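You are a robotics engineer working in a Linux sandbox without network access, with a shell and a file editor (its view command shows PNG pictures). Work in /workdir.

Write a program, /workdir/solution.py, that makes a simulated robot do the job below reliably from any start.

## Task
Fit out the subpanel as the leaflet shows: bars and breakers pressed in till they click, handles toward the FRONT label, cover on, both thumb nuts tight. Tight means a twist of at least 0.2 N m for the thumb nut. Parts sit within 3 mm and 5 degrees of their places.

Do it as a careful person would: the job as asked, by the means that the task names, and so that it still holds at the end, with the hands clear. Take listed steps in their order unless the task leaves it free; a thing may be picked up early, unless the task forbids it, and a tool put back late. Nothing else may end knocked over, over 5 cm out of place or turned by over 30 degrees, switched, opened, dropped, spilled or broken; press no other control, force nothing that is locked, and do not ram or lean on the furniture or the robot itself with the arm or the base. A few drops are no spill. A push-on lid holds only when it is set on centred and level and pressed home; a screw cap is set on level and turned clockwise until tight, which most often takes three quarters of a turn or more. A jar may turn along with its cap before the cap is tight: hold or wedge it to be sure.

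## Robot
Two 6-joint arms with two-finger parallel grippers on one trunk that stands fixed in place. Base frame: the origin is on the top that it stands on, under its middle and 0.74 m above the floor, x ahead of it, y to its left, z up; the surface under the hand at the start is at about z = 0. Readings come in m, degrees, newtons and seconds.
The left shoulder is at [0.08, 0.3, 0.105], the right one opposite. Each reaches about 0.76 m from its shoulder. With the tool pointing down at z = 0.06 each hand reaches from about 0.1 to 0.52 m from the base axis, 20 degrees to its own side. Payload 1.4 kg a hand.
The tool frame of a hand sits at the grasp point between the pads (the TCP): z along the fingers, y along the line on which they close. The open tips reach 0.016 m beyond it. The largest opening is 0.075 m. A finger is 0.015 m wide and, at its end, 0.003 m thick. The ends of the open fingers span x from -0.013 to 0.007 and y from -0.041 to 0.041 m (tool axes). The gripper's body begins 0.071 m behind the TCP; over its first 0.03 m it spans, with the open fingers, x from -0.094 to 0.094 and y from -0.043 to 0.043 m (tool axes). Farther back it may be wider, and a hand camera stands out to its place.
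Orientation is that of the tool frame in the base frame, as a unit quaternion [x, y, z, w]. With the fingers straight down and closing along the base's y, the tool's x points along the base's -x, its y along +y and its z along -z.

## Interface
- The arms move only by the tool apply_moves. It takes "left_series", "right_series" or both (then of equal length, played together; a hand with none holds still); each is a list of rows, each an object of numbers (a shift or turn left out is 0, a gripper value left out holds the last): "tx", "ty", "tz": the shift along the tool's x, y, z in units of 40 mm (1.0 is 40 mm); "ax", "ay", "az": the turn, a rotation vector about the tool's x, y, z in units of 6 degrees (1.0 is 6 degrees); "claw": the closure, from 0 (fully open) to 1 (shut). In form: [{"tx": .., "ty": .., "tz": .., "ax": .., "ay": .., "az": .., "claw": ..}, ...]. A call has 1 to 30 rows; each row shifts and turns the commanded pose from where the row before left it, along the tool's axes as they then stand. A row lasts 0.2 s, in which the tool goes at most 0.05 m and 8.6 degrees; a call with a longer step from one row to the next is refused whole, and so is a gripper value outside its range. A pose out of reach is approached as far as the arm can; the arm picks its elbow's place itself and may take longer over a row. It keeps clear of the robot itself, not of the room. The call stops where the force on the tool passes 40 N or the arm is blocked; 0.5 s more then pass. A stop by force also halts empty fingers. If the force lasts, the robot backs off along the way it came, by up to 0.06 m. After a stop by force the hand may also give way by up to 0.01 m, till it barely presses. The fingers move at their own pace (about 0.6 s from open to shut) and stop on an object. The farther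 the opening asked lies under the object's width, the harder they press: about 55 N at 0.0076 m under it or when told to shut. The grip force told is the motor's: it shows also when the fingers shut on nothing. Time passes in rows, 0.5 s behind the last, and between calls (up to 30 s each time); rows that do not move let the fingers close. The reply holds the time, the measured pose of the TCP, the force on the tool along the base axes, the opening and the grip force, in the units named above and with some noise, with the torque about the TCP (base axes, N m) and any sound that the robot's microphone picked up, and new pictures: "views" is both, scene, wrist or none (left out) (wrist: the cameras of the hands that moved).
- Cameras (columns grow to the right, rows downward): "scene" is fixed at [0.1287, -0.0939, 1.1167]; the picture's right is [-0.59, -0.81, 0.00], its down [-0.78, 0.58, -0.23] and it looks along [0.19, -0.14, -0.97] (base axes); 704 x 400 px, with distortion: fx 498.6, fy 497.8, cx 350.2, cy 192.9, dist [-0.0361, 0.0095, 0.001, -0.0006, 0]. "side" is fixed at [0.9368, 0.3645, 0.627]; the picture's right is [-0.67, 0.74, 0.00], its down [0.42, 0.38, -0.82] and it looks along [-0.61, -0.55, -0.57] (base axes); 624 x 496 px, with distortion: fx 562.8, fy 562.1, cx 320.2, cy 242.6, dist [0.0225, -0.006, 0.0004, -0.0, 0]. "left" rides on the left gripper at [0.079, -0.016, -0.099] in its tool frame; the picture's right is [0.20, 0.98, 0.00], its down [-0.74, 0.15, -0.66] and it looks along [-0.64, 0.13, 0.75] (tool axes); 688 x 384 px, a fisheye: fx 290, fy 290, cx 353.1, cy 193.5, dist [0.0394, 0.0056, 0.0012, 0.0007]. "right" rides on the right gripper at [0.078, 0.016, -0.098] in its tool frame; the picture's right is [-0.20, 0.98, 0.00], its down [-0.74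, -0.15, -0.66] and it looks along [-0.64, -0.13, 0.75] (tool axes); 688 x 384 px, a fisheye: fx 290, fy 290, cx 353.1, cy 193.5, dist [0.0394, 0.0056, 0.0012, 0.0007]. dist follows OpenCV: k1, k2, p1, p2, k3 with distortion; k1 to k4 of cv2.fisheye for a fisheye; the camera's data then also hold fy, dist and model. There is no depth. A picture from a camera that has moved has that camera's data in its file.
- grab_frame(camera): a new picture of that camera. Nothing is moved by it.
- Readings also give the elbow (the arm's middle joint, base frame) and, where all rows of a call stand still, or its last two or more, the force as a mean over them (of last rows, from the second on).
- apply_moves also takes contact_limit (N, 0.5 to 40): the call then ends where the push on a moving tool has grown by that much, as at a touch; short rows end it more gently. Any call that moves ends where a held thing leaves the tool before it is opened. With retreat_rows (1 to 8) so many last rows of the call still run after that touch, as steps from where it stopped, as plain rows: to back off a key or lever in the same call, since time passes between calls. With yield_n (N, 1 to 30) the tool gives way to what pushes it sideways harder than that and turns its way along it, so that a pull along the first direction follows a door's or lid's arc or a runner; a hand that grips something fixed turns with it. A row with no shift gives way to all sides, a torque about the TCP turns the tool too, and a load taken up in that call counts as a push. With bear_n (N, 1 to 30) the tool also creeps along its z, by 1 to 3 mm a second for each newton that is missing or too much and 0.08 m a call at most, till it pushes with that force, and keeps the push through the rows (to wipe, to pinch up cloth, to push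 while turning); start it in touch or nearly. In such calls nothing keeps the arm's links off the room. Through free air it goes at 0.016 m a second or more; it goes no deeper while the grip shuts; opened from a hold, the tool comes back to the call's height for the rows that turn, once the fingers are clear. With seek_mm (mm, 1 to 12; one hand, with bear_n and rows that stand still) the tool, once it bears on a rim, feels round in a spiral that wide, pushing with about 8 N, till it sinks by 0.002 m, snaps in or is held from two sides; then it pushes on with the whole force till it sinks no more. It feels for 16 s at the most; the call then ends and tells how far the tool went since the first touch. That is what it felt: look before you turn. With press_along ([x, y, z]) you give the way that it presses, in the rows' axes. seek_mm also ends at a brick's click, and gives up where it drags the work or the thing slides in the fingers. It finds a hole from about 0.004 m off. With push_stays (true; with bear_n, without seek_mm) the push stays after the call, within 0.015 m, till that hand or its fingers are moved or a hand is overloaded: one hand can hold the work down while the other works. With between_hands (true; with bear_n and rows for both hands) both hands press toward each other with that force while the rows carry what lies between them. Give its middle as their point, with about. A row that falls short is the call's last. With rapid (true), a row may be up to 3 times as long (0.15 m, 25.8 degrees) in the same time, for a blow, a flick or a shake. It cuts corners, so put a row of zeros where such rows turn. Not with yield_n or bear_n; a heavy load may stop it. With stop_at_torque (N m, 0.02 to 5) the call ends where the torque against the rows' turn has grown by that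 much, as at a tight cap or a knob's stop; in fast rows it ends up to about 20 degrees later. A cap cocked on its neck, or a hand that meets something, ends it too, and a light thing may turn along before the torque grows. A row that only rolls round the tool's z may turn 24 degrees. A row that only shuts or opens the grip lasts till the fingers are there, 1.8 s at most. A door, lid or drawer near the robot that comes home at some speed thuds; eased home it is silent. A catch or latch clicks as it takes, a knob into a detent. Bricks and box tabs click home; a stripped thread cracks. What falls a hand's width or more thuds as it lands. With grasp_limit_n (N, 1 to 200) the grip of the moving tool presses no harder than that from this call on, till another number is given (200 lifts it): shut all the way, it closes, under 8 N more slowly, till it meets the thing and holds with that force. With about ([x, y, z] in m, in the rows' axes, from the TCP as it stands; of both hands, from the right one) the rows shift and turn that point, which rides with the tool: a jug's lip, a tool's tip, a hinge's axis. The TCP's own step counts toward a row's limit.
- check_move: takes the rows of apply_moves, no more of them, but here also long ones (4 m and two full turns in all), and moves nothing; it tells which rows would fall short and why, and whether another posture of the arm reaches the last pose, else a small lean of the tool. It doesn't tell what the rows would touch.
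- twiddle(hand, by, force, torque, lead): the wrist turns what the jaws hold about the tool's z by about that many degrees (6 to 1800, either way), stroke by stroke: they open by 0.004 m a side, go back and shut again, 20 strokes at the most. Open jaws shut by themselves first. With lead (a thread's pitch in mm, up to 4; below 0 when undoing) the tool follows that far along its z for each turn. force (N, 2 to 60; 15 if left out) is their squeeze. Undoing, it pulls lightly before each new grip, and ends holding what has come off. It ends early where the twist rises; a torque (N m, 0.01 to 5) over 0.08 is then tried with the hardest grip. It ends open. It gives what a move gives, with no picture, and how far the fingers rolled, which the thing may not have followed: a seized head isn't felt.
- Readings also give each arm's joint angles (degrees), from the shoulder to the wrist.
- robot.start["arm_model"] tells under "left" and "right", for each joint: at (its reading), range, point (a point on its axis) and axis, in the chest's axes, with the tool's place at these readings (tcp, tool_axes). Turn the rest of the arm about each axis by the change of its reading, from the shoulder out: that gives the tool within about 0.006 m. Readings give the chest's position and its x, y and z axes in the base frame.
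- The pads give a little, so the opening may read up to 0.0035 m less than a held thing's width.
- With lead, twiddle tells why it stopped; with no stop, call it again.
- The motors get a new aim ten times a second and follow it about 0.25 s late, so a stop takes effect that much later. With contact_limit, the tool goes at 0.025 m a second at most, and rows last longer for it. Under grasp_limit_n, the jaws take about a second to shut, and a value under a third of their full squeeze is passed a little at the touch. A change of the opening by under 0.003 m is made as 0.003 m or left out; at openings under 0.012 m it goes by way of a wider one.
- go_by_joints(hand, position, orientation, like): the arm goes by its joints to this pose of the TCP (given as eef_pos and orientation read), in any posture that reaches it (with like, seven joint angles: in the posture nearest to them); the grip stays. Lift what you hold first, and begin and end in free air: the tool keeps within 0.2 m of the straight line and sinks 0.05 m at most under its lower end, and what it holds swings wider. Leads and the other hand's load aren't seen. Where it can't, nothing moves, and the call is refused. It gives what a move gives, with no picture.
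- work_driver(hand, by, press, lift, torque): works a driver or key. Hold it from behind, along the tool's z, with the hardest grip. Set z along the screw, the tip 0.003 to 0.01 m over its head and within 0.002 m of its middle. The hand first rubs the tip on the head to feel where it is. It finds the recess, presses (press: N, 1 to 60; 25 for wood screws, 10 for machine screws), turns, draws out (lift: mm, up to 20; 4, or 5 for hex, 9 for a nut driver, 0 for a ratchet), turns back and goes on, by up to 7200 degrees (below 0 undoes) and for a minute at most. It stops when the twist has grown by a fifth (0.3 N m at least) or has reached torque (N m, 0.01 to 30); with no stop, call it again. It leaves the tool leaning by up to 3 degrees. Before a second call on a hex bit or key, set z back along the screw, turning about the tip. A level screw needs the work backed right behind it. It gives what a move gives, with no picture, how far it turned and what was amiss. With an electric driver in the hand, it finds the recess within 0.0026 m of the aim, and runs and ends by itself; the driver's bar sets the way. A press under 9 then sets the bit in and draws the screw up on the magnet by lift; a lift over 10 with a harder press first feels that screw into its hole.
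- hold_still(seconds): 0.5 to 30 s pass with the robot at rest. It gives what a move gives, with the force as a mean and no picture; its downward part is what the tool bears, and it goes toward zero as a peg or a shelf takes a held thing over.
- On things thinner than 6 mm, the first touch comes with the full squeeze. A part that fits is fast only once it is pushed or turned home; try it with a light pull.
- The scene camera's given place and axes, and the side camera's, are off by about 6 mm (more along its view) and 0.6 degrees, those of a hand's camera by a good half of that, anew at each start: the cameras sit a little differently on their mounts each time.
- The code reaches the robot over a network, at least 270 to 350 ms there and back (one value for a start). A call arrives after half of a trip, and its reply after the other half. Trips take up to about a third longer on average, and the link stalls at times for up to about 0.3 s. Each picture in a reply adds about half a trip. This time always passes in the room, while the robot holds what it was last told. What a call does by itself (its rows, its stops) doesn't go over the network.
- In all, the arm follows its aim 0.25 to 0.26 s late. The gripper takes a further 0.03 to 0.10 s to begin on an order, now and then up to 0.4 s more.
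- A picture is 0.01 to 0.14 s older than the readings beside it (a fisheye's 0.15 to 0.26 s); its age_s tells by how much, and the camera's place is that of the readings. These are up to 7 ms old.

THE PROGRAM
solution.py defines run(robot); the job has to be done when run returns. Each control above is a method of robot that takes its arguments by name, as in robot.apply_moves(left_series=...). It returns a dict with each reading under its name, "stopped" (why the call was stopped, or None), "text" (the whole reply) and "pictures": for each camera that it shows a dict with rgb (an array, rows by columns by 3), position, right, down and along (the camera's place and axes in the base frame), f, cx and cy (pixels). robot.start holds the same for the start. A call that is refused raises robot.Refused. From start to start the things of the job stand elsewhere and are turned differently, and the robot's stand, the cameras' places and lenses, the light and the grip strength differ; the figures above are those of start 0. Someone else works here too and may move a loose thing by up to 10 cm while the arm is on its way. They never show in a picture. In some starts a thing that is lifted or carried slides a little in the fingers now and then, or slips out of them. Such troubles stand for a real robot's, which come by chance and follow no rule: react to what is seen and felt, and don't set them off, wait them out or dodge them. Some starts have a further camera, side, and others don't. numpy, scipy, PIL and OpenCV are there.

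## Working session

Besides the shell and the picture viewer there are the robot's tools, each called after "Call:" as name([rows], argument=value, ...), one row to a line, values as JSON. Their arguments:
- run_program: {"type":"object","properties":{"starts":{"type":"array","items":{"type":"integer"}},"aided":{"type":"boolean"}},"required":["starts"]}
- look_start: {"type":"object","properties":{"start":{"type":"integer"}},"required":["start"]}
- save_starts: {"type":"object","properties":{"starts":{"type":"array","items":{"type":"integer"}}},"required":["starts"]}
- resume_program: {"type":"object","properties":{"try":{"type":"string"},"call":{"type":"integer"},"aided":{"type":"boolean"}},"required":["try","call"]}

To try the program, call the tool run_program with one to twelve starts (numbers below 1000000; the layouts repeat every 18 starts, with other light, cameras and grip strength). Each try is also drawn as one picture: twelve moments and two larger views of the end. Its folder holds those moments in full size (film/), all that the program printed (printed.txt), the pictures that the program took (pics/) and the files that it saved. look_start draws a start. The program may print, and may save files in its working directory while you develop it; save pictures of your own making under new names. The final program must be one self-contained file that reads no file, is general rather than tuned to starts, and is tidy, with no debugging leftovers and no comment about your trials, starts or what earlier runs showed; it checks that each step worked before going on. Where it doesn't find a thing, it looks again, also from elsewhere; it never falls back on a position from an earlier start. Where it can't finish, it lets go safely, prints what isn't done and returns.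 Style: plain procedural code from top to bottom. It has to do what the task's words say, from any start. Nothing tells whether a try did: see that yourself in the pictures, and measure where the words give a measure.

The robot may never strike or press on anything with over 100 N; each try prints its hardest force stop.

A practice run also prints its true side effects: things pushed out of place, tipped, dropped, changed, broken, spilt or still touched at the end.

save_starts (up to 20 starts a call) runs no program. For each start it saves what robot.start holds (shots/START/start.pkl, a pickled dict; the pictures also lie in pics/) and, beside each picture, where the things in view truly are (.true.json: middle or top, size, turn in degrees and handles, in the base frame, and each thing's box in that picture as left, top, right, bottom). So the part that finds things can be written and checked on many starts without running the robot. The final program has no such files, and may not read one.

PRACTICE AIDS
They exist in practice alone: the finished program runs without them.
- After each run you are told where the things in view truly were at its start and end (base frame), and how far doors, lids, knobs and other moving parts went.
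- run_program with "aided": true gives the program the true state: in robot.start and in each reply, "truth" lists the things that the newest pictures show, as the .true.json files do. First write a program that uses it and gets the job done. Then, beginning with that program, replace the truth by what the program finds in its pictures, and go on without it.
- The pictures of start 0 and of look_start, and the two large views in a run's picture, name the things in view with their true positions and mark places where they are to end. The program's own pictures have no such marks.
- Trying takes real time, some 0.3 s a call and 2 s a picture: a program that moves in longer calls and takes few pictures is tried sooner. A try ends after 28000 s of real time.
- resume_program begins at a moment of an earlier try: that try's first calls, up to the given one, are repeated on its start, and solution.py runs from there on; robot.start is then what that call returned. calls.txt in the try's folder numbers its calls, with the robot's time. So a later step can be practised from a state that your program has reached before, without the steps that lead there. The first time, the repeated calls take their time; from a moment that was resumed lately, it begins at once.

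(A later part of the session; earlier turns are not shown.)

View /workdir/v/m1.png

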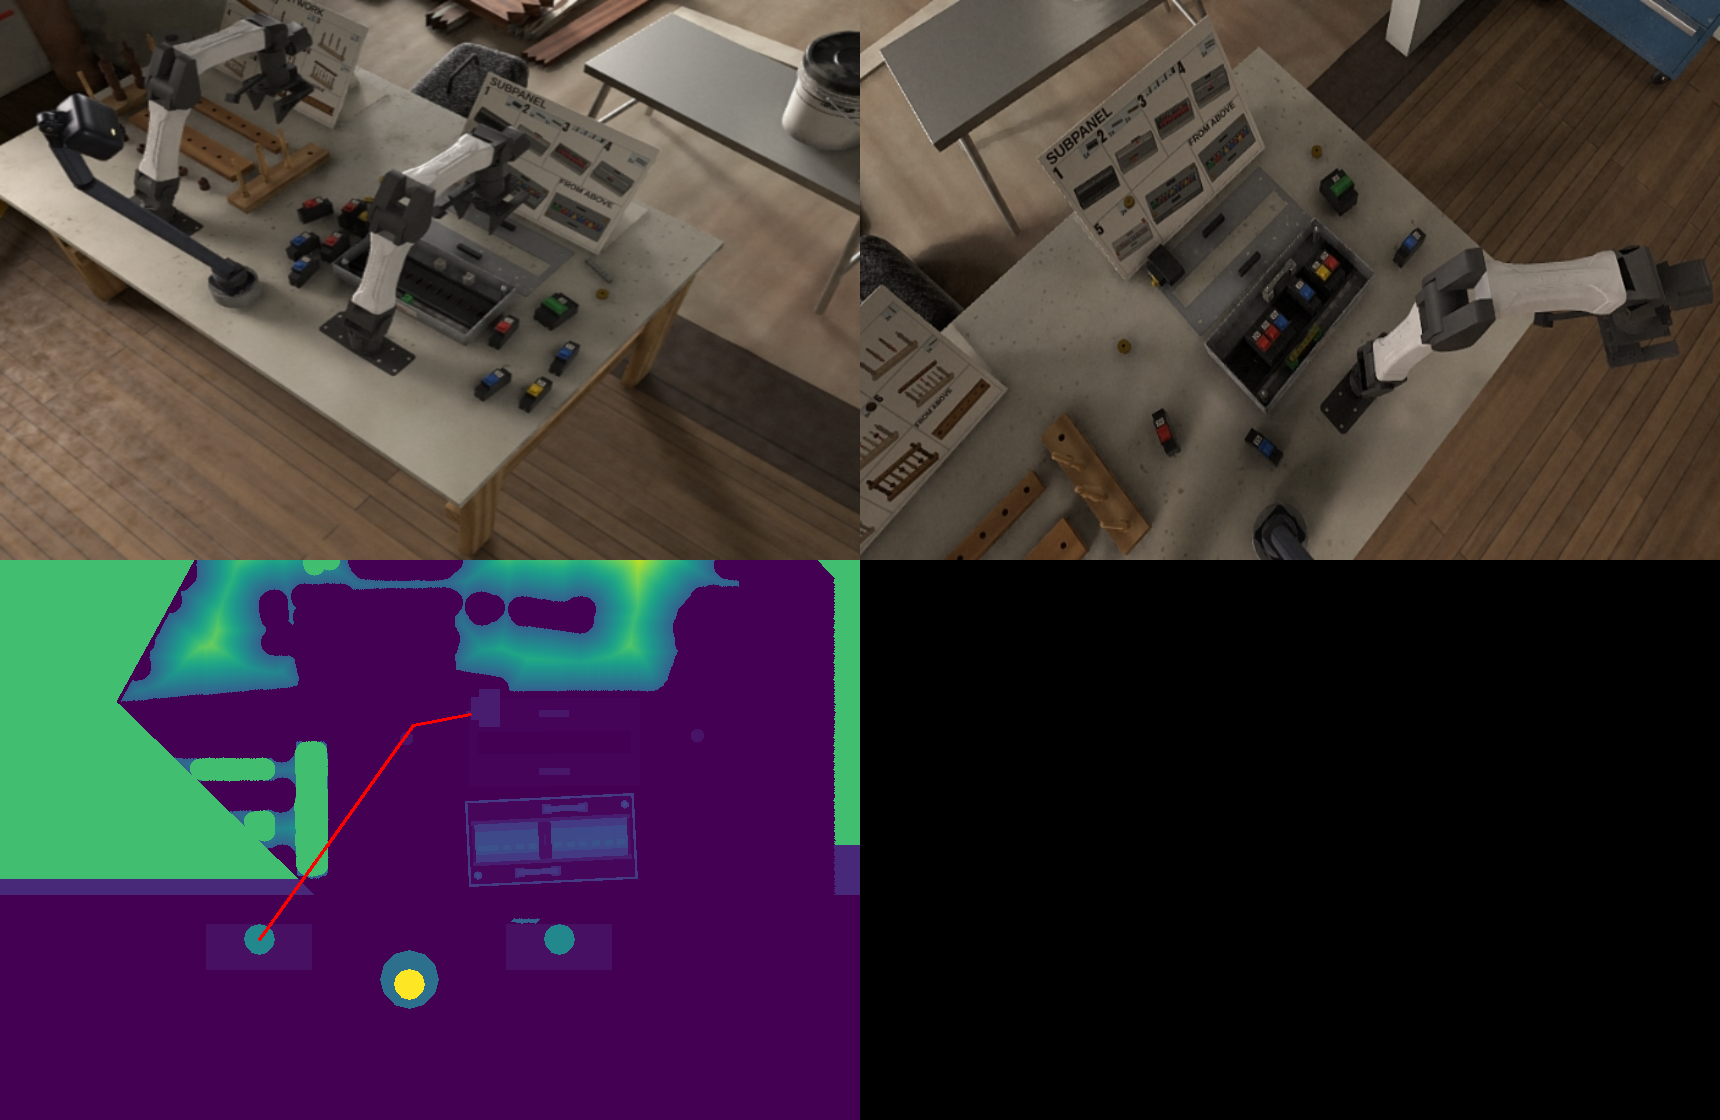

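```bash
cd /workdir; ls; wc -l src/*.py; cat src/70_survey.py
```

```text
build.py
crop.py
dev
exp
mont.py
pics
runs
shots
solution.py
solution_clean_039.py
src
src_bak_031
src_bak_032
src_bak_037
src_bak_041
start0
tr.py
v
   158 src/10_geometry.py
   125 src/20_shapes.py
   191 src/30_belief.py
   272 src/40_vision.py
   194 src/50_room.py
   177 src/55_motion.py
    68 src/60_grasps.py
   347 src/65_finding.py
   157 src/67_fallen.py
   203 src/70_survey.py
   236 src/75_planning.py
   398 src/80_handling.py
    98 src/90_main.py
  2624 total
# ---------------------------------------------------------------- surveying the table

PARKED = np.array([130.0, 10.0, 78.0, 65.0, 0.0, 0.0])
TALL = 0.21  # the height taken for what is not seen, and for things that are no part of the job


def parked_joints(arm):
    return PARKED * (SIDE[arm["hand"]], 1, 1, 1, 1, 1)


def is_parked(arm):
    return np.abs(arm["joints"] - parked_joints(arm)).max() < 15


def park(robot, arm):
    """Fold an arm up and swing it aside, out of the other's way and out of the scene camera's sight."""
    if not is_parked(arm):
        travel(robot, arm, tool_at(arm, parked_joints(arm)))


def take_turn(robot, arm):
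    """Clear the table for one arm."""
    for other in arms.values():
        if other is not arm:
            park(robot, other)


def map_feet():
    """The heights of the robot's own fixed parts: the camera's mast and the arms' feet."""
    feet = [pillar(POLE, 0.058, 0.11), pillar(POLE - (0.01, 0), 0.03, 0.6)]
    for hand in SIDE:
        feet += [pillar(shoulder(hand)[:2], 0.03, 0.14),
                 box((0, 90), 300 * SIDE[hand] + np.array([-105, 105]), (0, 12), BLACK)["points"]]
    return draw_blocks(feet)


def off_table(spots, shown, bare):
    """Which columns of the map lie beyond the table's ends: outward from where a broad strip shows no table."""
    shown, y = shown & (np.abs(spots[..., X] - 0.2) < 0.25), spots[0, :, Y]
    floor = (shown.sum(0) * CELL > 0.2) & ((shown & bare).sum(0) < 0.1 * shown.sum(0)) & (np.abs(y) > 0.41)
    floor = cv2.morphologyEx(np.uint8(floor[None]), cv2.MORPH_OPEN, np.ones((1, round(0.07 / CELL)), np.uint8))[0] > 0
    return (y < y[floor & (y < 0)].max(initial=-1) + 0.03) | (y > y[floor & (y > 0)].min(initial=1) - 0.03)


def is_broad(patches, radius):
    """What is left of patches on the map where a disc fits into them."""
    return widen(1 - widen(1 - patches.astype(np.uint8), radius), radius)


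def map_clutter(view):
    """Heights to keep above: over what the scene picture hides, and over what it shows but no known thing explains.

    The wider such a patch is, the higher it is taken to be; one of a strong colour is neither paper nor a part.
    """
    spots = MAP_CORNER + CELL * np.stack(np.indices(MAP_SIZE), -1)
    numbers = pixel_numbers(view, np.pad(spots, ((0, 0), (0, 0), (0, 1))))
    shown, known = view["shown"][numbers], (view["body"] >= 0)[numbers]
    bare = known | (misfit(view["seen"], np.multiply(TABLE, 1.3)) < 0.3)[numbers]
    odd = (np.maximum(view["odd"], busy(view))[numbers] > 0.75) & (spots[..., X] > 0.07)
    odd &= (widen(known.astype(np.uint8), 0.014) == 0) & ~off_table(spots, shown, bare)
    _, pieces, sizes, _ = cv2.connectedComponentsWithStats(odd.astype(np.uint8))
    areas = sizes[:, cv2.CC_STAT_AREA] * CELL ** 2
    shadows = np.isin(np.arange(len(areas)), pieces[widen(known.astype(np.uint8), 0.02) > 0]) & (not missing_kinds())
    odd &= (areas > np.where(shadows, 12e-4, 1.5e-4))[pieces]
    solid_parts = 1 - is_broad(~odd, 0.026)
    room["depth in clutter"] = cv2.distanceTransform(solid_parts, cv2.DIST_L2, 3) * CELL
    heights = np.minimum(0.09 + 1.5 * room["depth in clutter"], 0.3) * solid_parts
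    strangers = is_broad(solid_parts & (norm(tint_of(view["seen"]), axis=1) > 0.2)[numbers], 0.02)
    unseen = ~shown * np.select([spots[..., X] > np.where(numbers, 0.25, 0.18), spots[..., X] > 0.15], [TALL, 0.035])
    room["fixed"] = np.max([heights, TALL * strangers, unseen, map_feet()], 0).astype(np.float32)
    _, _, sizes, middles = cv2.connectedComponentsWithStats(solid_parts)
    view["specks"] = MAP_CORNER + CELL * middles[sizes[:, 2:4].max(1) * CELL < 0.13, ::-1]


def overview(robot):
    """Park both arms and take in the whole table from the scene camera."""
    for arm in arms.values():
        park(robot, arm)
    picture = robot.grab_frame(camera="scene")["pictures"]["scene"]
    for thing in things:
        fit = not thing["lost"] and sight(picture, cameras["scene"], thing)
        if thing is enclosure() and not (fit and fit["good"]) and "cover" not in missing_kinds():
            lose(thing)
    view = compare(picture, cameras["scene"])
    find(view, ["enclosure"], places_around((0.35, 0), (0.3, 0.65), 0.01))
    find(view, ["cover"], places_around((0.35, 0), (0.3, 0.65), 0.005))
    map_clutter(view)
    return view


def viewpoint(arm, place, roll):
    """A clear pose of the tool that aims at a place from about a hand's length, as upright as can be; or None."""
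    points = load_points(arm, 0.075)
    outward = place[:2] - shoulder(arm["hand"])[:2]
    heading = spin(Z, np.degrees(np.arctan2(outward[1], outward[0])))
    options = np.meshgrid(np.arange(0.0, 56, 4), (0, -30, 30, -60, 60), (0.11, 0.14, 0.18, 0.23))
    leans, turns, gaps = map(np.ravel, options)
    poses = shift(*place[:2], 0.02) @ heading @ spin(Y, -leans) @ spin(Z, roll + turns) @ DOWN @ shift(z=-gaps)
    joints = joints_for(arm, poses)
    heights = widen(height_map(), 0.025)
    clear = (headroom(heights, poses, points) > 0.015) & (arm_headroom(arm, joints, heights) > 0.01)
    clear &= self_clearance(arm, joints, points) > 0.02
    cost = np.where(clear & (room_in_joints(joints) > 2), leans + np.abs(turns) / 3 + 200 * gaps, np.inf)
    return poses[cost.argmin()] if np.isfinite(cost.min()) else None


def visit(robot, arm, place, roll):
    """Take a picture of a place with a hand's camera; None if the arm can't get there."""
    pose = viewpoint(arm, place, roll)
    if pose is None or find_way(arm, pose) is None:
        return None
    take_turn(robot, arm)
    travel(robot, arm, pose, claw=None if arm["holds"] else 0.0)
    return look(robot, arm)[0]


def view_of(robot, place, roll):
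    """A view of a place from the camera of the nearest hand that can get there, or None."""
    for arm in sorted(arms.values(), key=lambda a: norm(place - shoulder(a["hand"])[:2])):
        picture = visit(robot, arm, place, roll)
        if picture:
            return compare(picture, cameras[arm["hand"]])
    return None


def inspect(robot, place, roll):
    """Look for missing things on the table around a place."""
    view = view_of(robot, place, roll)
    if view:
        find(view, missing_kinds(), places_around(place, 0.15, 0.004))


def recover(robot, whole, part, place):
    """Look from all sides for a lost part that may lie on or against other things around a place."""
    views = []
    for _ in range(2):
        keep_above(place, 0.15)
        views = [*views, *filter(None, (view_of(robot, place, roll) for roll in (0, 70, -70, 130, -130)))][-5:]
        if len(views) < 2:
            return
        pose, score = likeliest_pose(whole, views, part, place)
        if norm(pose[:2, 3] - place) < 0.04:
            break
        place = pose[:2, 3]
    needed = {"cover": 0.6, "silver": 0.9, "brass": 1.3, "nut": 1.5}.get(part["kind"], 0.75)
    if score > needed + 0.1 * times_refuted(part["kind"], pose):
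        reset_frame(part, None, pose, TUMBLED)
        part.update(lost=False, fallen=True)


def calibrate(robot):
    """Let each arm see the enclosure from three sides, which tells the filter how that arm errs."""
    for hand, arm in arms.items():
        for along, roll in ((0.1, 0), (0.05, 60), (0.12, -60)):
            visit(robot, arm, transform(where(enclosure()), (-SIDE[hand] * along, 0, 0)), roll)


def list_leads(view, comb):
    """Places worth a look, the likeliest first, each with the kind expected there or None.

    They are where the scene picture suggests a missing thing, where one was lost and, to comb the table, everywhere.
    """
    middle = where(enclosure())[:2, 3] if enclosure() else np.array([0.3, -0.1])
    guesses = all_guesses(view, missing_kinds(), places_around((0.33, 0), (0.28, 0.7), 0.005))
    last_seen = [(last_place(t), t["kind"]) for t in things if t["lost"] and not t["seated"]]
    leads = [(g["pose"][:2, 3], g["kind"], g["score"]) for g in guesses]
    leads += [(place, None, 1.0) for place in view["specks"]] + [(place, kind, 0.2) for place, kind in last_seen]
    if comb:
        leads += [(place, None, 0.8 * ~view["shown"][pixel_numbers(view, [[*place, 0.0]])[0]])
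                  for place in places_around(middle + (0.05, 0.06), (0.19, 0.42), 0.125)]
    doubts = [3 * max(norm(place - middle), 0.33) - score - any(norm(place - p) < 0.13 for p, _ in last_seen)
              + 0.5 * sum(norm(place - p) < 0.07 for p in room["in vain"]) for place, _, score in leads]
    return [leads[k][:2] for k in np.argsort(doubts)]


def survey(robot):
    """Find whatever is missing: follow the scene camera's leads with a hand's camera, then comb the table."""
    for part in loose_parts():
        part["lost"] = not is_held(part) and part["kind"] not in wanted_kinds()
    view = overview(robot)
    if enclosure() and not room["calibrated"]:
        calibrate(robot)
        room["calibrated"] = True
    for lap, roll in enumerate((0, 60, -60)):
        if not missing_kinds():
            break
        visited = []
        for place, kind in list_leads(view, comb=lap > 0):
            missing, known = missing_kinds(), [where(part)[:2, 3] for part in loose_parts()]
            fresh = all(norm(place - p) > 0.07 for p in visited) and all(norm(place - p) > 0.03 for p in known)
            if fresh and len(visited) < 10 + 8 * lap and (kind in missing if kind else missing):
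                inspect(robot, place, roll)
                visited.append(place)
                if len(loose_parts()) == len(known) and missing_kinds() == missing:
                    room["in vain"].append(place)
        for part in things:
            if part["lost"] and not part["seated"] and part["kind"] in missing_kinds() and enclosure():
                inside = transform(where(enclosure()), (0.18 * lap - 0.27, 0, 0))[:2]
                recover(robot, view, part, inside if lap else last_place(part))
        view = overview(robot)
    room["surveyed"] = True
```

```bash
cd /workdir; cat src/50_room.py; cat src/75_planning.py
```

```text
# ---------------------------------------------------------------- room to move in

CELL = 0.002
MAP_CORNER = np.array([-0.3, -0.9])
MAP_SIZE = (560, 860)
room = {"fixed": np.zeros(MAP_SIZE, np.float32), "depth in clutter": np.zeros(MAP_SIZE, np.float32),
        "calibrated": False, "surveyed": False,
        "ground": [],  # places where things have been seen to stand
        "shunned": [],  # places where setting a part down has failed
        "in vain": [],  # places where a look found nothing
        "refuted": []}  # kinds and places of finds that a closer look did not bear out


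def cells(points):
    """Map indices under points."""
    index = np.rint(np.nan_to_num((points[..., :2] - MAP_CORNER) / CELL)).astype(int)
    return np.clip(index[..., 0], 0, MAP_SIZE[0] - 1), np.clip(index[..., 1], 0, MAP_SIZE[1] - 1)


def draw_blocks(blocks):
    """Height map of convex blocks, each given by its corners."""
    heights = np.zeros(MAP_SIZE, np.float32)
    for corners in sorted(blocks, key=lambda c: c[:, Z].max()):
        footprint = cv2.convexHull(np.rint((corners[:, :2] - MAP_CORNER)[:, ::-1] / CELL * 16).astype(np.int32))
        cv2.fillConvexPoly(heights, footprint, float(corners[:, Z].max()), shift=4)
    return heights


def pillar(place, radius, height):
    """The corners of a round block."""
    return np.c_[circle(radius, 12) + place, np.full(12, height)]


def widen(heights, radius):
    size = 2 * round(radius / CELL) + 1
    return cv2.dilate(heights, cv2.getStructuringElement(cv2.MORPH_ELLIPSE, (size, size)))


def map_things(without=None):
    """The heights of the known things."""
    blocks = []
    for thing in things:
        if thing is not without and not thing["lost"] and not is_held(thing):
            pose = where(thing)
            blocks += [transform(pose, s["points"]) for s in thing["shape"]["solids"]]
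    return draw_blocks(blocks)


def height_map(without=None):
    """The heights of all that stands on the table."""
    return np.maximum(room["fixed"], map_things(without))


def is_held(thing):
    return any(arm["holds"] is thing for arm in arms.values())


def hand_points(hand, width):
    """Points, in the tool frame, on the fingers, the gripper's body, its motor and its camera."""
    depths = [section[0] for section in FINGER_SECTIONS]
    points = []
    for z in (15.9, 10, 3, -4, -11, -18, -25, -32, -39, -45):
        x0, x1, y0, y1 = (np.interp(-z, np.negative(depths), [section[i][j] for section in FINGER_SECTIONS])
                          for i in (1, 2) for j in (0, 1))
        rim = [(x, y1) for x in np.linspace(x0, x1, int((x1 - x0) / 18) + 2)] + [(x0, y0)] * (z < -20)
        points += [(x, s * (500 * width + y), z) for x, y in rim for s in (-1, 1)]
    points += [(x, s * (500 * width + y), -51)
               for x in (-96, -87, -78, -69, -45, -20, 7) for y in (3, 13, 24) for s in (-1, 1)]
    points += itertools.product((-94, -41, 12), np.linspace(-45, 45, 7), (-71,))
    points += itertools.product((-94, -60), (-45, 0, 45), (-101,))
    points += [(a - 44, b, z) for a, b in circle(38, 8) for z in (-130, -165, -200)]
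    points += itertools.product((66, 98), -16 * SIDE[hand] + np.array([-15, 15]), (-88, -122))
    points += [(x, -10 * SIDE[hand], -104) for x in (15, 40)]
    return np.array(points) / 1000


def part_points(shape):
    """Points spread along a shape's longer edges."""
    points = []
    for a, b in shape["edges"]:
        if norm(b - a) > 0.008:
            points += list(np.linspace(a, b, int(norm(b - a) / 0.02) + 2))
    return np.array(points)[np.unique(np.round(np.array(points) / 0.008), axis=0, return_index=True)[1]]


def load_points(arm, width):
    """Points, in the tool frame, on a hand and on what it holds."""
    part = arm["holds"]
    held = transform(part["pose"], part_points(part["shape"])) if part else np.zeros((0, 3))
    return np.r_[hand_points(arm["hand"], width), held]


def headroom(heights, poses, points):
    """For each pose, the least height of the points over what is under them."""
    placed = transform(poses, points)
    return (placed[..., Z] - heights[cells(placed)]).min(-1)


def arm_headroom(arm, joints, heights):
    """The same for the arm, from its shoulder to its wrist."""
    chain = links(arm["hand"], joints)
    spine = np.concatenate([np.linspace(chain[k][..., :3, 3], chain[k + 1][..., :3, 3], count)
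                            for k, count in ((1, 5), (2, 7), (3, 2))])
    placed = np.concatenate([spine + side * chain[0][..., :3, Y] for side in (-0.025, 0.025)])
    outside = norm(placed[..., :2] - shoulder(arm["hand"])[:2], axis=-1) > 0.12
    return np.where(outside, placed[..., Z] - 0.04 - heights[cells(placed)], 1.0).min(0)


def self_clearance(arm, joints, points):
    """How much farther the hand's points are from the upper arm and the shoulder than the robot demands."""
    chain = links(arm["hand"], joints)
    x, y, z = np.moveaxis(transform(inv(chain[1]) @ chain[-1], points), -1, 0)
    along = np.clip(z, 0, UPPER_ARM)
    return (np.sqrt(x * x + y * y + (z - along) ** 2) - 0.058 + 0.2 * np.minimum(along, 0.1)).min(-1)


def raised(arm, pose, rise):
    """Joint readings with the tool so much higher, leaning outward only as far as it must; None if it can't be."""
    outward = pose[:2, 3] - shoulder(arm["hand"])[:2]
    heading = spin(Z, np.degrees(np.arctan2(outward[1], outward[0])))
    leans = heading @ spin(Y, -np.arange(0.0, min(60, 1 + 900 * rise), 1.5)) @ inv(heading)
    joints = joints_for(arm, shift(*pose[:3, 3] + (0, 0, rise)) @ leans @ shift(*-pose[:3, 3]) @ pose)
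    fine = np.flatnonzero(room_in_joints(joints) > (1.5 if rise else -2))
    return joints[fine[0]] if len(fine) else None


def between(start, end, step=0.015, turn=4.0):
    """Poses along the straight way from one pose to another, without the first."""
    distance, angle = apart(start, end)
    twist = to_twist(inv(start) @ end)
    count = int(max(distance / step, angle / turn)) + 1
    return np.array([start @ from_twist(twist * k / count) for k in range(1, count + 1)])


def swing(start, end):
    """Joint readings along the straight way between two of them."""
    return np.linspace(start, end, int((np.abs(end - start) / (2, 2, 2, 4, 4, 6)).max()) + 2)


def room_along(arm, way, heights, points):
    """The least room that the arm and its load have on a way."""
    return min(headroom(heights, tool_at(arm, way), points).min(), arm_headroom(arm, way, heights).min(),
               0.015 + self_clearance(arm, way, points).min())


def column(arm, pose, rise):
    """Joint readings for the tool ever higher over a pose, from this rise on, as far as the joints allow."""
    steps = (raised(arm, pose, height) for height in np.arange(rise, 0.36, 0.015))
    return list(itertools.takewhile(lambda joints: joints is not None, steps))


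def level_way(arm, up, down, heights, points):
    """A way up one column, straight across and down the other, as low as is safe; with the room on it."""
    levels = [tool_at(arm, np.array(steps))[:, Z, 3] for steps in (up, down)]
    best, best_room = None, -np.inf
    for level in np.arange(min(levels[0][0], levels[1][0]), 0.4, 0.015):
        i, j = (np.abs(steps - level).argmin() for steps in levels)
        across = swing(up[i], down[j])
        spare = room_along(arm, across, heights, points)
        if spare > best_room:
            best, best_room = [*up[:i], *across, *down[:j][::-1]], spare
        if best_room > 0.02:
            break
    return best, best_room


def detour(arm, up, down, heights, points):
    """The same by way of a posture aside, for where something tall is in the way."""
    middle = (up[0] + down[0]) / 2
    middle[1:5] = 5, 90, 55, 0
    asides = middle + np.random.default_rng(0).uniform(-1, 1, (100, 6)) * (35, 30, 35, 30, 25, 40)
    best, best_room = None, -np.inf
    for aside in asides[(room_in_joints(asides) > 3) & (tool_at(arm, asides)[:, Z, 3] < 0.35)]:
        if best_room < min(0.02, room_along(arm, aside[None], heights, points)):
            rooms = [[min(room_along(arm, swing(joints, aside), heights, points), 0.021) for joints in steps[::2]]
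                     for steps in (up, down)]
            i, j = (2 * np.argmax(spares) for spares in rooms)
            if min(map(max, rooms)) > best_room:
                best = [*up[:i], *swing(up[i], aside), *swing(aside, down[j]), *down[:j][::-1]]
                best_room = min(map(max, rooms))
    return best, best_room


def find_way(arm, goal, rise=0.0):
    """Joint readings that take the tool up, across and down to so much above a goal; None if no way is clear."""
    up, down = column(arm, where(arm), 0.0), column(arm, goal, rise)
    heights, points = height_map(), load_points(arm, arm["width"])
    for margin, planner in itertools.product((0.016, 0.006), (level_way, detour)) if up and down else ():
        way, spare = planner(arm, up, down, widen(heights, margin), points)
        if spare > 0.004:
            return np.array(way[1:])
    return None


# ---------------------------------------------------------------- planning
# A part goes to its seat at once where one grasp suits both ends. Else it is first set down, turned,
# tipped up or nearer, as often as it takes.

BAR_CORNER = np.array([0.04, 0.0049, 0.0])
BAR_PITCH, BAR_ROLL = 7, 20
SKEWS = np.array([0.0, -6, 6, -12, 12, -18, 18])
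PINCH = shift(z=0.011)  # where the fingertips bear, in the tool frame
STOP_COST = 1.2
PLAYS = (0.008, 0.012, 0.017)  # how much wider than a part the fingers may open where there is little room


def is_due(part):
    """Whether a part belongs to the leaflet's first unfinished step."""
    step = min(seat["step"] for seat in seats if not seat["done"])
    return any(seat["kind"] == part["kind"] and seat["step"] == step for seat in seats)


def tipped(goal, pitch, roll, inset=(0, 0, 0), yaw=0.0):
    """A bar's pose in the enclosure, tipped about its leading corner, which lies so far inside and over its place."""
    signs = goal["corner"]
    corner = BAR_CORNER * signs
    return (goal["seat"]["pose"] @ shift(*corner + np.multiply(inset, (0, 0, 1) - signs))
            @ spin(Z, yaw * signs[X] * signs[Y]) @ spin(Y, pitch * signs[X]) @ spin(X, -roll * signs[Y])
            @ shift(*-corner) @ goal["turn"])


def way_in(goal):
    """Poses in the enclosure through which a part has to pass."""
    pose, kind = goal["pose"], goal["seat"]["kind"]
    if kind in BARS:
        return [pose, *(tipped(goal, BAR_PITCH, BAR_ROLL, (0.003, 0.003, rise)) for rise in (0, 0.02))]
    if kind == "nut":
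        return [shift(z=0.025) @ pose, *(pose @ spin(Z, -np.arange(30.0, 121, 30)))]
    return [pose, shift(z=0.06 if kind in PAINT else 0.03) @ pose]


def seat_goals(part):
    """The open seats for a part, each with every turn in which it may sit there.

    A bar may go in with either end first; the signs of its leading corner say which. That corner faces the breakers.
    """
    turns = {"nut": range(0, 360, 30), "brass": (0, 180), "silver": (0, 180)}.get(part["kind"], (0,))
    if part["kind"] == "cover":
        turns = (180 * ((inv(where(enclosure())) @ where(part))[X, X] < 0),)
    return [{"seat": seat, "turn": spin(Z, turn), "pose": seat["pose"] @ spin(Z, turn),
             "corner": np.array([end, -np.sign(seat["pose"][Y, 3]), 0.0])}
            for seat in seats if seat["kind"] == part["kind"] and not seat["part"]
            for turn in turns for end in ((1, -1) if part["kind"] in BARS else (1,))]


def resting_places(part):
    """Poses in which a part could be set down: on free spots among places where things have been seen to stand."""
    ground = np.array(room["ground"] + [shoulder(hand)[:2] for hand in SIDE])
    table = widen(draw_blocks([np.c_[ground, np.ones(len(ground))]]), 0.03) > 0
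    clearance = cv2.distanceTransform((table & (height_map(part) == 0)).astype(np.uint8), cv2.DIST_L2, 5) * CELL
    spots = places_around((0.33, 0), (0.2, 0.7), 0.01)
    reach = reach_to(spots)
    merits = np.minimum(clearance[cells(spots)], 0.09) - norm(spots - where(part)[:2, 3], axis=1) / 20
    merits[(clearance[cells(spots)] < part["shape"]["radius"] + 0.008) | (reach < 0.15) | (reach > 0.45)] = -1
    for other in loose_parts():
        merits[(norm(spots - where(other)[:2, 3], axis=1) < 0.13) & is_due(other) & (not is_due(part))] = -1
    for spot in room["shunned"]:
        merits[norm(spots - spot, axis=1) < 0.04] = -1
    chosen = []
    while len(chosen) < 30 and merits.max() > -1:
        chosen.append(spots[merits.argmax()])
        merits[norm(spots - chosen[-1], axis=1) < 0.045] = -1
    return np.array([shift(*spot) @ spin(Z, yaw) @ stance for spot in chosen for yaw in range(0, 360, 20)
                     for stance in STANCES[part["kind"]]]).reshape(-1, 4, 4)


def obstacles(part):
    """Height maps with ever wider margins, each with the cost of cutting into it."""
    heights = height_map(part)
    maps = [(widen(heights, margin), price) for margin, price in ((0.003, np.inf), (0.007, 0.8), (0.014, 0.3))]
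    return maps + [(widen(heights * (heights > TALL + 0.01), 0.04), 2.0)]


def tool_costs(arm, poses, points, maps, elbow_room=0.015):
    """What it costs to have the hand at these poses: more where it is cramped, infinite where it can't be."""
    costs = np.where(np.abs(poses[:, Z, Y]) < 0.35, np.arccos(np.clip(-poses[:, Z, Z], -1, 1)) / 2, np.inf)
    costs[poses[:, Z, 3] + (poses[:, Z, :3] @ points.T).min(1) < 0.001] = np.inf
    fine = np.flatnonzero(np.isfinite(costs))
    if len(fine):
        joints = joints_for(arm, poses[fine])
        spare = room_in_joints(joints)
        costs[fine] += np.where(spare > 1.5, 0.008 * np.maximum(12 - spare, 0) ** 2, np.inf)
        fine, joints = fine[spare > 1.5], joints[spare > 1.5]
        spare = self_clearance(arm, joints, points) - elbow_room
        costs[fine] += np.where(spare > 0, 70 * np.maximum(0.02 - spare, 0), np.inf)
        for heights, price in maps:
            gaps = np.minimum(headroom(heights, poses[fine], points), arm_headroom(arm, joints, heights))
            costs[fine[gaps < 0.001]] += price
    return costs


def table_costs(arm, grasp, poses, maps):
    """What it costs to take up or set down a part at each of these poses with a grasp."""
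    tools, points = poses @ grasp["pose"], hand_points(arm["hand"], grasp["opening"])
    return tool_costs(arm, tools.reshape(-1, 4, 4), points, maps).reshape(tools.shape[:-2])


def seat_costs(arm, grasp, goals, maps):
    """What it costs to put a part into each of these seats with a grasp."""
    if not grasp["final"] or not goals:
        return np.full(len(goals), np.inf)
    poses = where(enclosure()) @ np.array([way_in(goal) for goal in goals])
    points = hand_points(arm["hand"], grasp["width"])
    costs = tool_costs(arm, poses.reshape(-1, 4, 4) @ grasp["pose"], points[points[:, Z] < -0.03], maps, -0.005)
    reach = norm(poses[:, 0, :2, 3] - shoulder(arm["hand"])[:2], axis=1)
    tried = [penalty(goal["seat"], arm, grasp) for goal in goals]
    return costs.reshape(len(goals), -1).max(1) + 2 * np.abs(reach - 0.25) + tried + 1.5 * grasp["steep"]


def penalty(subject, arm, grasp):
    """What speaks against an arm and a grasp, where they have failed with this part or seat before."""
    return sum(0.3 + 0.6 * (number == grasp["number"]) for hand, number in subject["failures"] if hand == arm["hand"])


def skewed(grasp):
    """The grasp, and the same with the fingers leaning sideways, which reaches farther."""
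    return grasp["pose"] @ PINCH @ spin(X, SKEWS) @ shift(z=-np.abs(SKEWS) * 1e-4) @ inv(PINCH)


def is_thin(grasp):
    """Whether shutting the fingers rolls a part into line with them."""
    return grasp["width"] < 0.02


def leaning(part, poses, lean):
    """Poses on the table in which a part is tipped by so much, and drops back when it is let go."""
    poses = poses @ shift(*part["shape"]["middle"]) @ spin(Y, lean) @ shift(*-part["shape"]["middle"])
    return shift(z=-transform(poses, part["shape"]["points"])[..., Z].min(-1)) @ poses


def prospects(part, maps, at_once):
    """What is left to do with a part: from each way of holding it, with or without a stop, and from each stop.

    The hand can't turn a nut by a whole quarter on the table, so a nut may be let go a little short of its stance.
    """
    goals = seat_goals(part)
    ways = [(arm, grasp) for arm in arms.values() for grasp in GRASPS[part["kind"]] if grasp["final"] or not at_once]
    places = np.zeros((0, 4, 4)) if at_once else resting_places(part)
    leans = np.array([0, -15, 15] if part["kind"] == "nut" else [0])
    stops = np.concatenate([leaning(part, places, lean) for lean in leans])
    resting = np.array([table_costs(arm, grasp, stops, maps) for arm, grasp in ways])
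    onward = seating = np.array([seat_costs(arm, grasp, goals, maps).min(initial=np.inf) for arm, grasp in ways])
    for _ in range(4):
        from_places = (resting[:, :len(places)] + onward[:, None]).min(0)
        from_stops = (STOP_COST + from_places + np.abs(leans)[:, None] / 30).ravel()
        stopping = (resting + from_stops).min(1, initial=np.inf)
        onward = np.minimum(seating, stopping)
    return {"ways": ways, "seating": seating, "stopping": stopping, "stops": stops, "from stops": from_stops}


def plan_for(part, at_once):
    """The cheapest way to begin with a part: the arm, the grasp, how the fingers lean and, for a nut, the side."""
    maps = obstacles(part)
    ahead = prospects(part, maps, at_once)
    sides = spin(Z, np.arange(0.0, 360, 15 if part["kind"] == "nut" else 360))
    totals = []
    for (arm, grasp), seating, stopping in zip(ahead["ways"], ahead["seating"], ahead["stopping"]):
        straight = (is_thin(grasp) | (np.abs(SKEWS) < 10)) & is_due(part)
        taking = table_costs(arm, {**grasp, "pose": skewed(grasp)}, where(part) @ sides[:, None], maps)
        totals.append(taking + np.abs(SKEWS) / 12 + 2 * penalty(part, arm, grasp) + 0.3 * is_parked(arm)
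                      + np.where(straight, min(seating, stopping), stopping))
    way, side, skew = np.unravel_index(np.argmin(totals), np.shape(totals))
    arm, grasp = ahead["ways"][way]
    return {"cost": np.min(totals), "part": part, "arm": arm, "grasp": grasp, "approach": skewed(grasp)[skew],
            "side": sides[side]}


def makeshifts(part, arm, grasp, play, maps, random):
    """Ways to begin with a part, by a grasp that is shifted, leaned and narrowed at random, that all but fit."""
    shape, grasp = part["shape"], {**grasp, "opening": min(grasp["width"] + play, 0.075)}
    changes = random.normal(size=(4, 200)) * random.random(200)
    x, z, tilt, skew = changes * np.c_[[shape["radius"] / 2, shape["radius"] / 3, 20, 35 if is_thin(grasp) else 12]]
    pinches = grasp["pose"] @ PINCH @ shift(x, 0, z) @ spin(Y, tilt)
    hold = depths_inside(shape, transform(pinches, np.outer((-1, 1), (0, grasp["width"] / 2 - 0.003, 0)))).min(1)
    poses, points = pinches @ spin(X, skew) @ inv(PINCH), hand_points(arm["hand"], grasp["opening"])
    tools = where(part) @ poses
    costs = tool_costs(arm, tools, points, maps[3:]) + penalty(part, arm, grasp) + norm(changes, axis=0) / 2
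    for k in np.flatnonzero(np.isfinite(costs) & (hold > -0.001)):
        gap, wide_gap = (min(headroom(heights, tools[k, None], points)[0], 0.002) for heights, _ in maps[:2])
        clear = -depths_inside(shape, transform(poses[k], points)).max()
        if clear > 0.004 and gap > -0.004:
            comfort = 400 * min(hold[k], 0.003) + 500 * gap + 100 * max(wide_gap, -0.015) + 300 * min(clear, 0.008)
            yield {"cost": costs[k] - comfort, "part": part, "arm": arm, "grasp": grasp, "approach": poses[k],
                   "side": np.eye(4)}


def makeshift_plan(parts):
    """The plan for one of these parts where they are so hemmed in that no proper grasp fits; or None."""
    plans = []
    for part in parts:
        random, maps = np.random.default_rng(len(part["failures"]) + len(room["refuted"])), obstacles(part)
        ahead, maps = prospects(part, maps, at_once=False), [(height_map(part), 0.0), *maps]
        for ((arm, grasp), stopping), play in itertools.product(zip(ahead["ways"], ahead["stopping"]), PLAYS):
            if np.isfinite(stopping):
                plans += [{**plan, "cost": plan["cost"] + stopping / 4}
                          for plan in makeshifts(part, arm, grasp, play, maps, random)]
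    return min(plans, key=lambda plan: plan["cost"], default=None)


def choose_plan(parts):
    """The plan to follow next for one of these parts; None if no hand can get at any of them."""
    for at_once, limit in ((True, STOP_COST + 0.3), (False, np.inf)):
        best = min((plan_for(part, at_once) for part in parts), key=lambda plan: plan["cost"], default=None)
        if best and best["cost"] < limit:
            return best
    return None


def grasp_in_use(arm):
    """The grasp as the part truly lies in the fingers; it is final only if it is close to one that is."""
    pose = inv(arm["holds"]["pose"])
    misses = [np.hypot(*np.divide(apart(pose, grasp["pose"]), (0.008, 14))) for grasp in GRASPS[arm["holds"]["kind"]]]
    nearest = GRASPS[arm["holds"]["kind"]][np.argmin(misses)]
    return {**nearest, "pose": pose, "final": nearest["final"] and min(misses) < 1}


def choose_goal(arm):
    """Where to take the held part: a seat with its turn, or else a pose on the table."""
    part, grasp = arm["holds"], grasp_in_use(arm)
    goals, maps = seat_goals(part) if is_due(part) else [], obstacles(part)
    costs = seat_costs(arm, grasp, goals, maps)
    if costs.min(initial=np.inf) > STOP_COST:
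        ahead = prospects(part, maps, at_once=False)
        goals += [{"seat": None, "pose": stop} for stop in ahead["stops"]]
        costs = np.r_[costs, table_costs(arm, grasp, ahead["stops"], maps) + np.minimum(ahead["from stops"], 50)]
    if np.isfinite(costs.min(initial=np.inf)):
        return goals[costs.argmin()]
    return {"seat": None, "pose": part["taken from"]}
```

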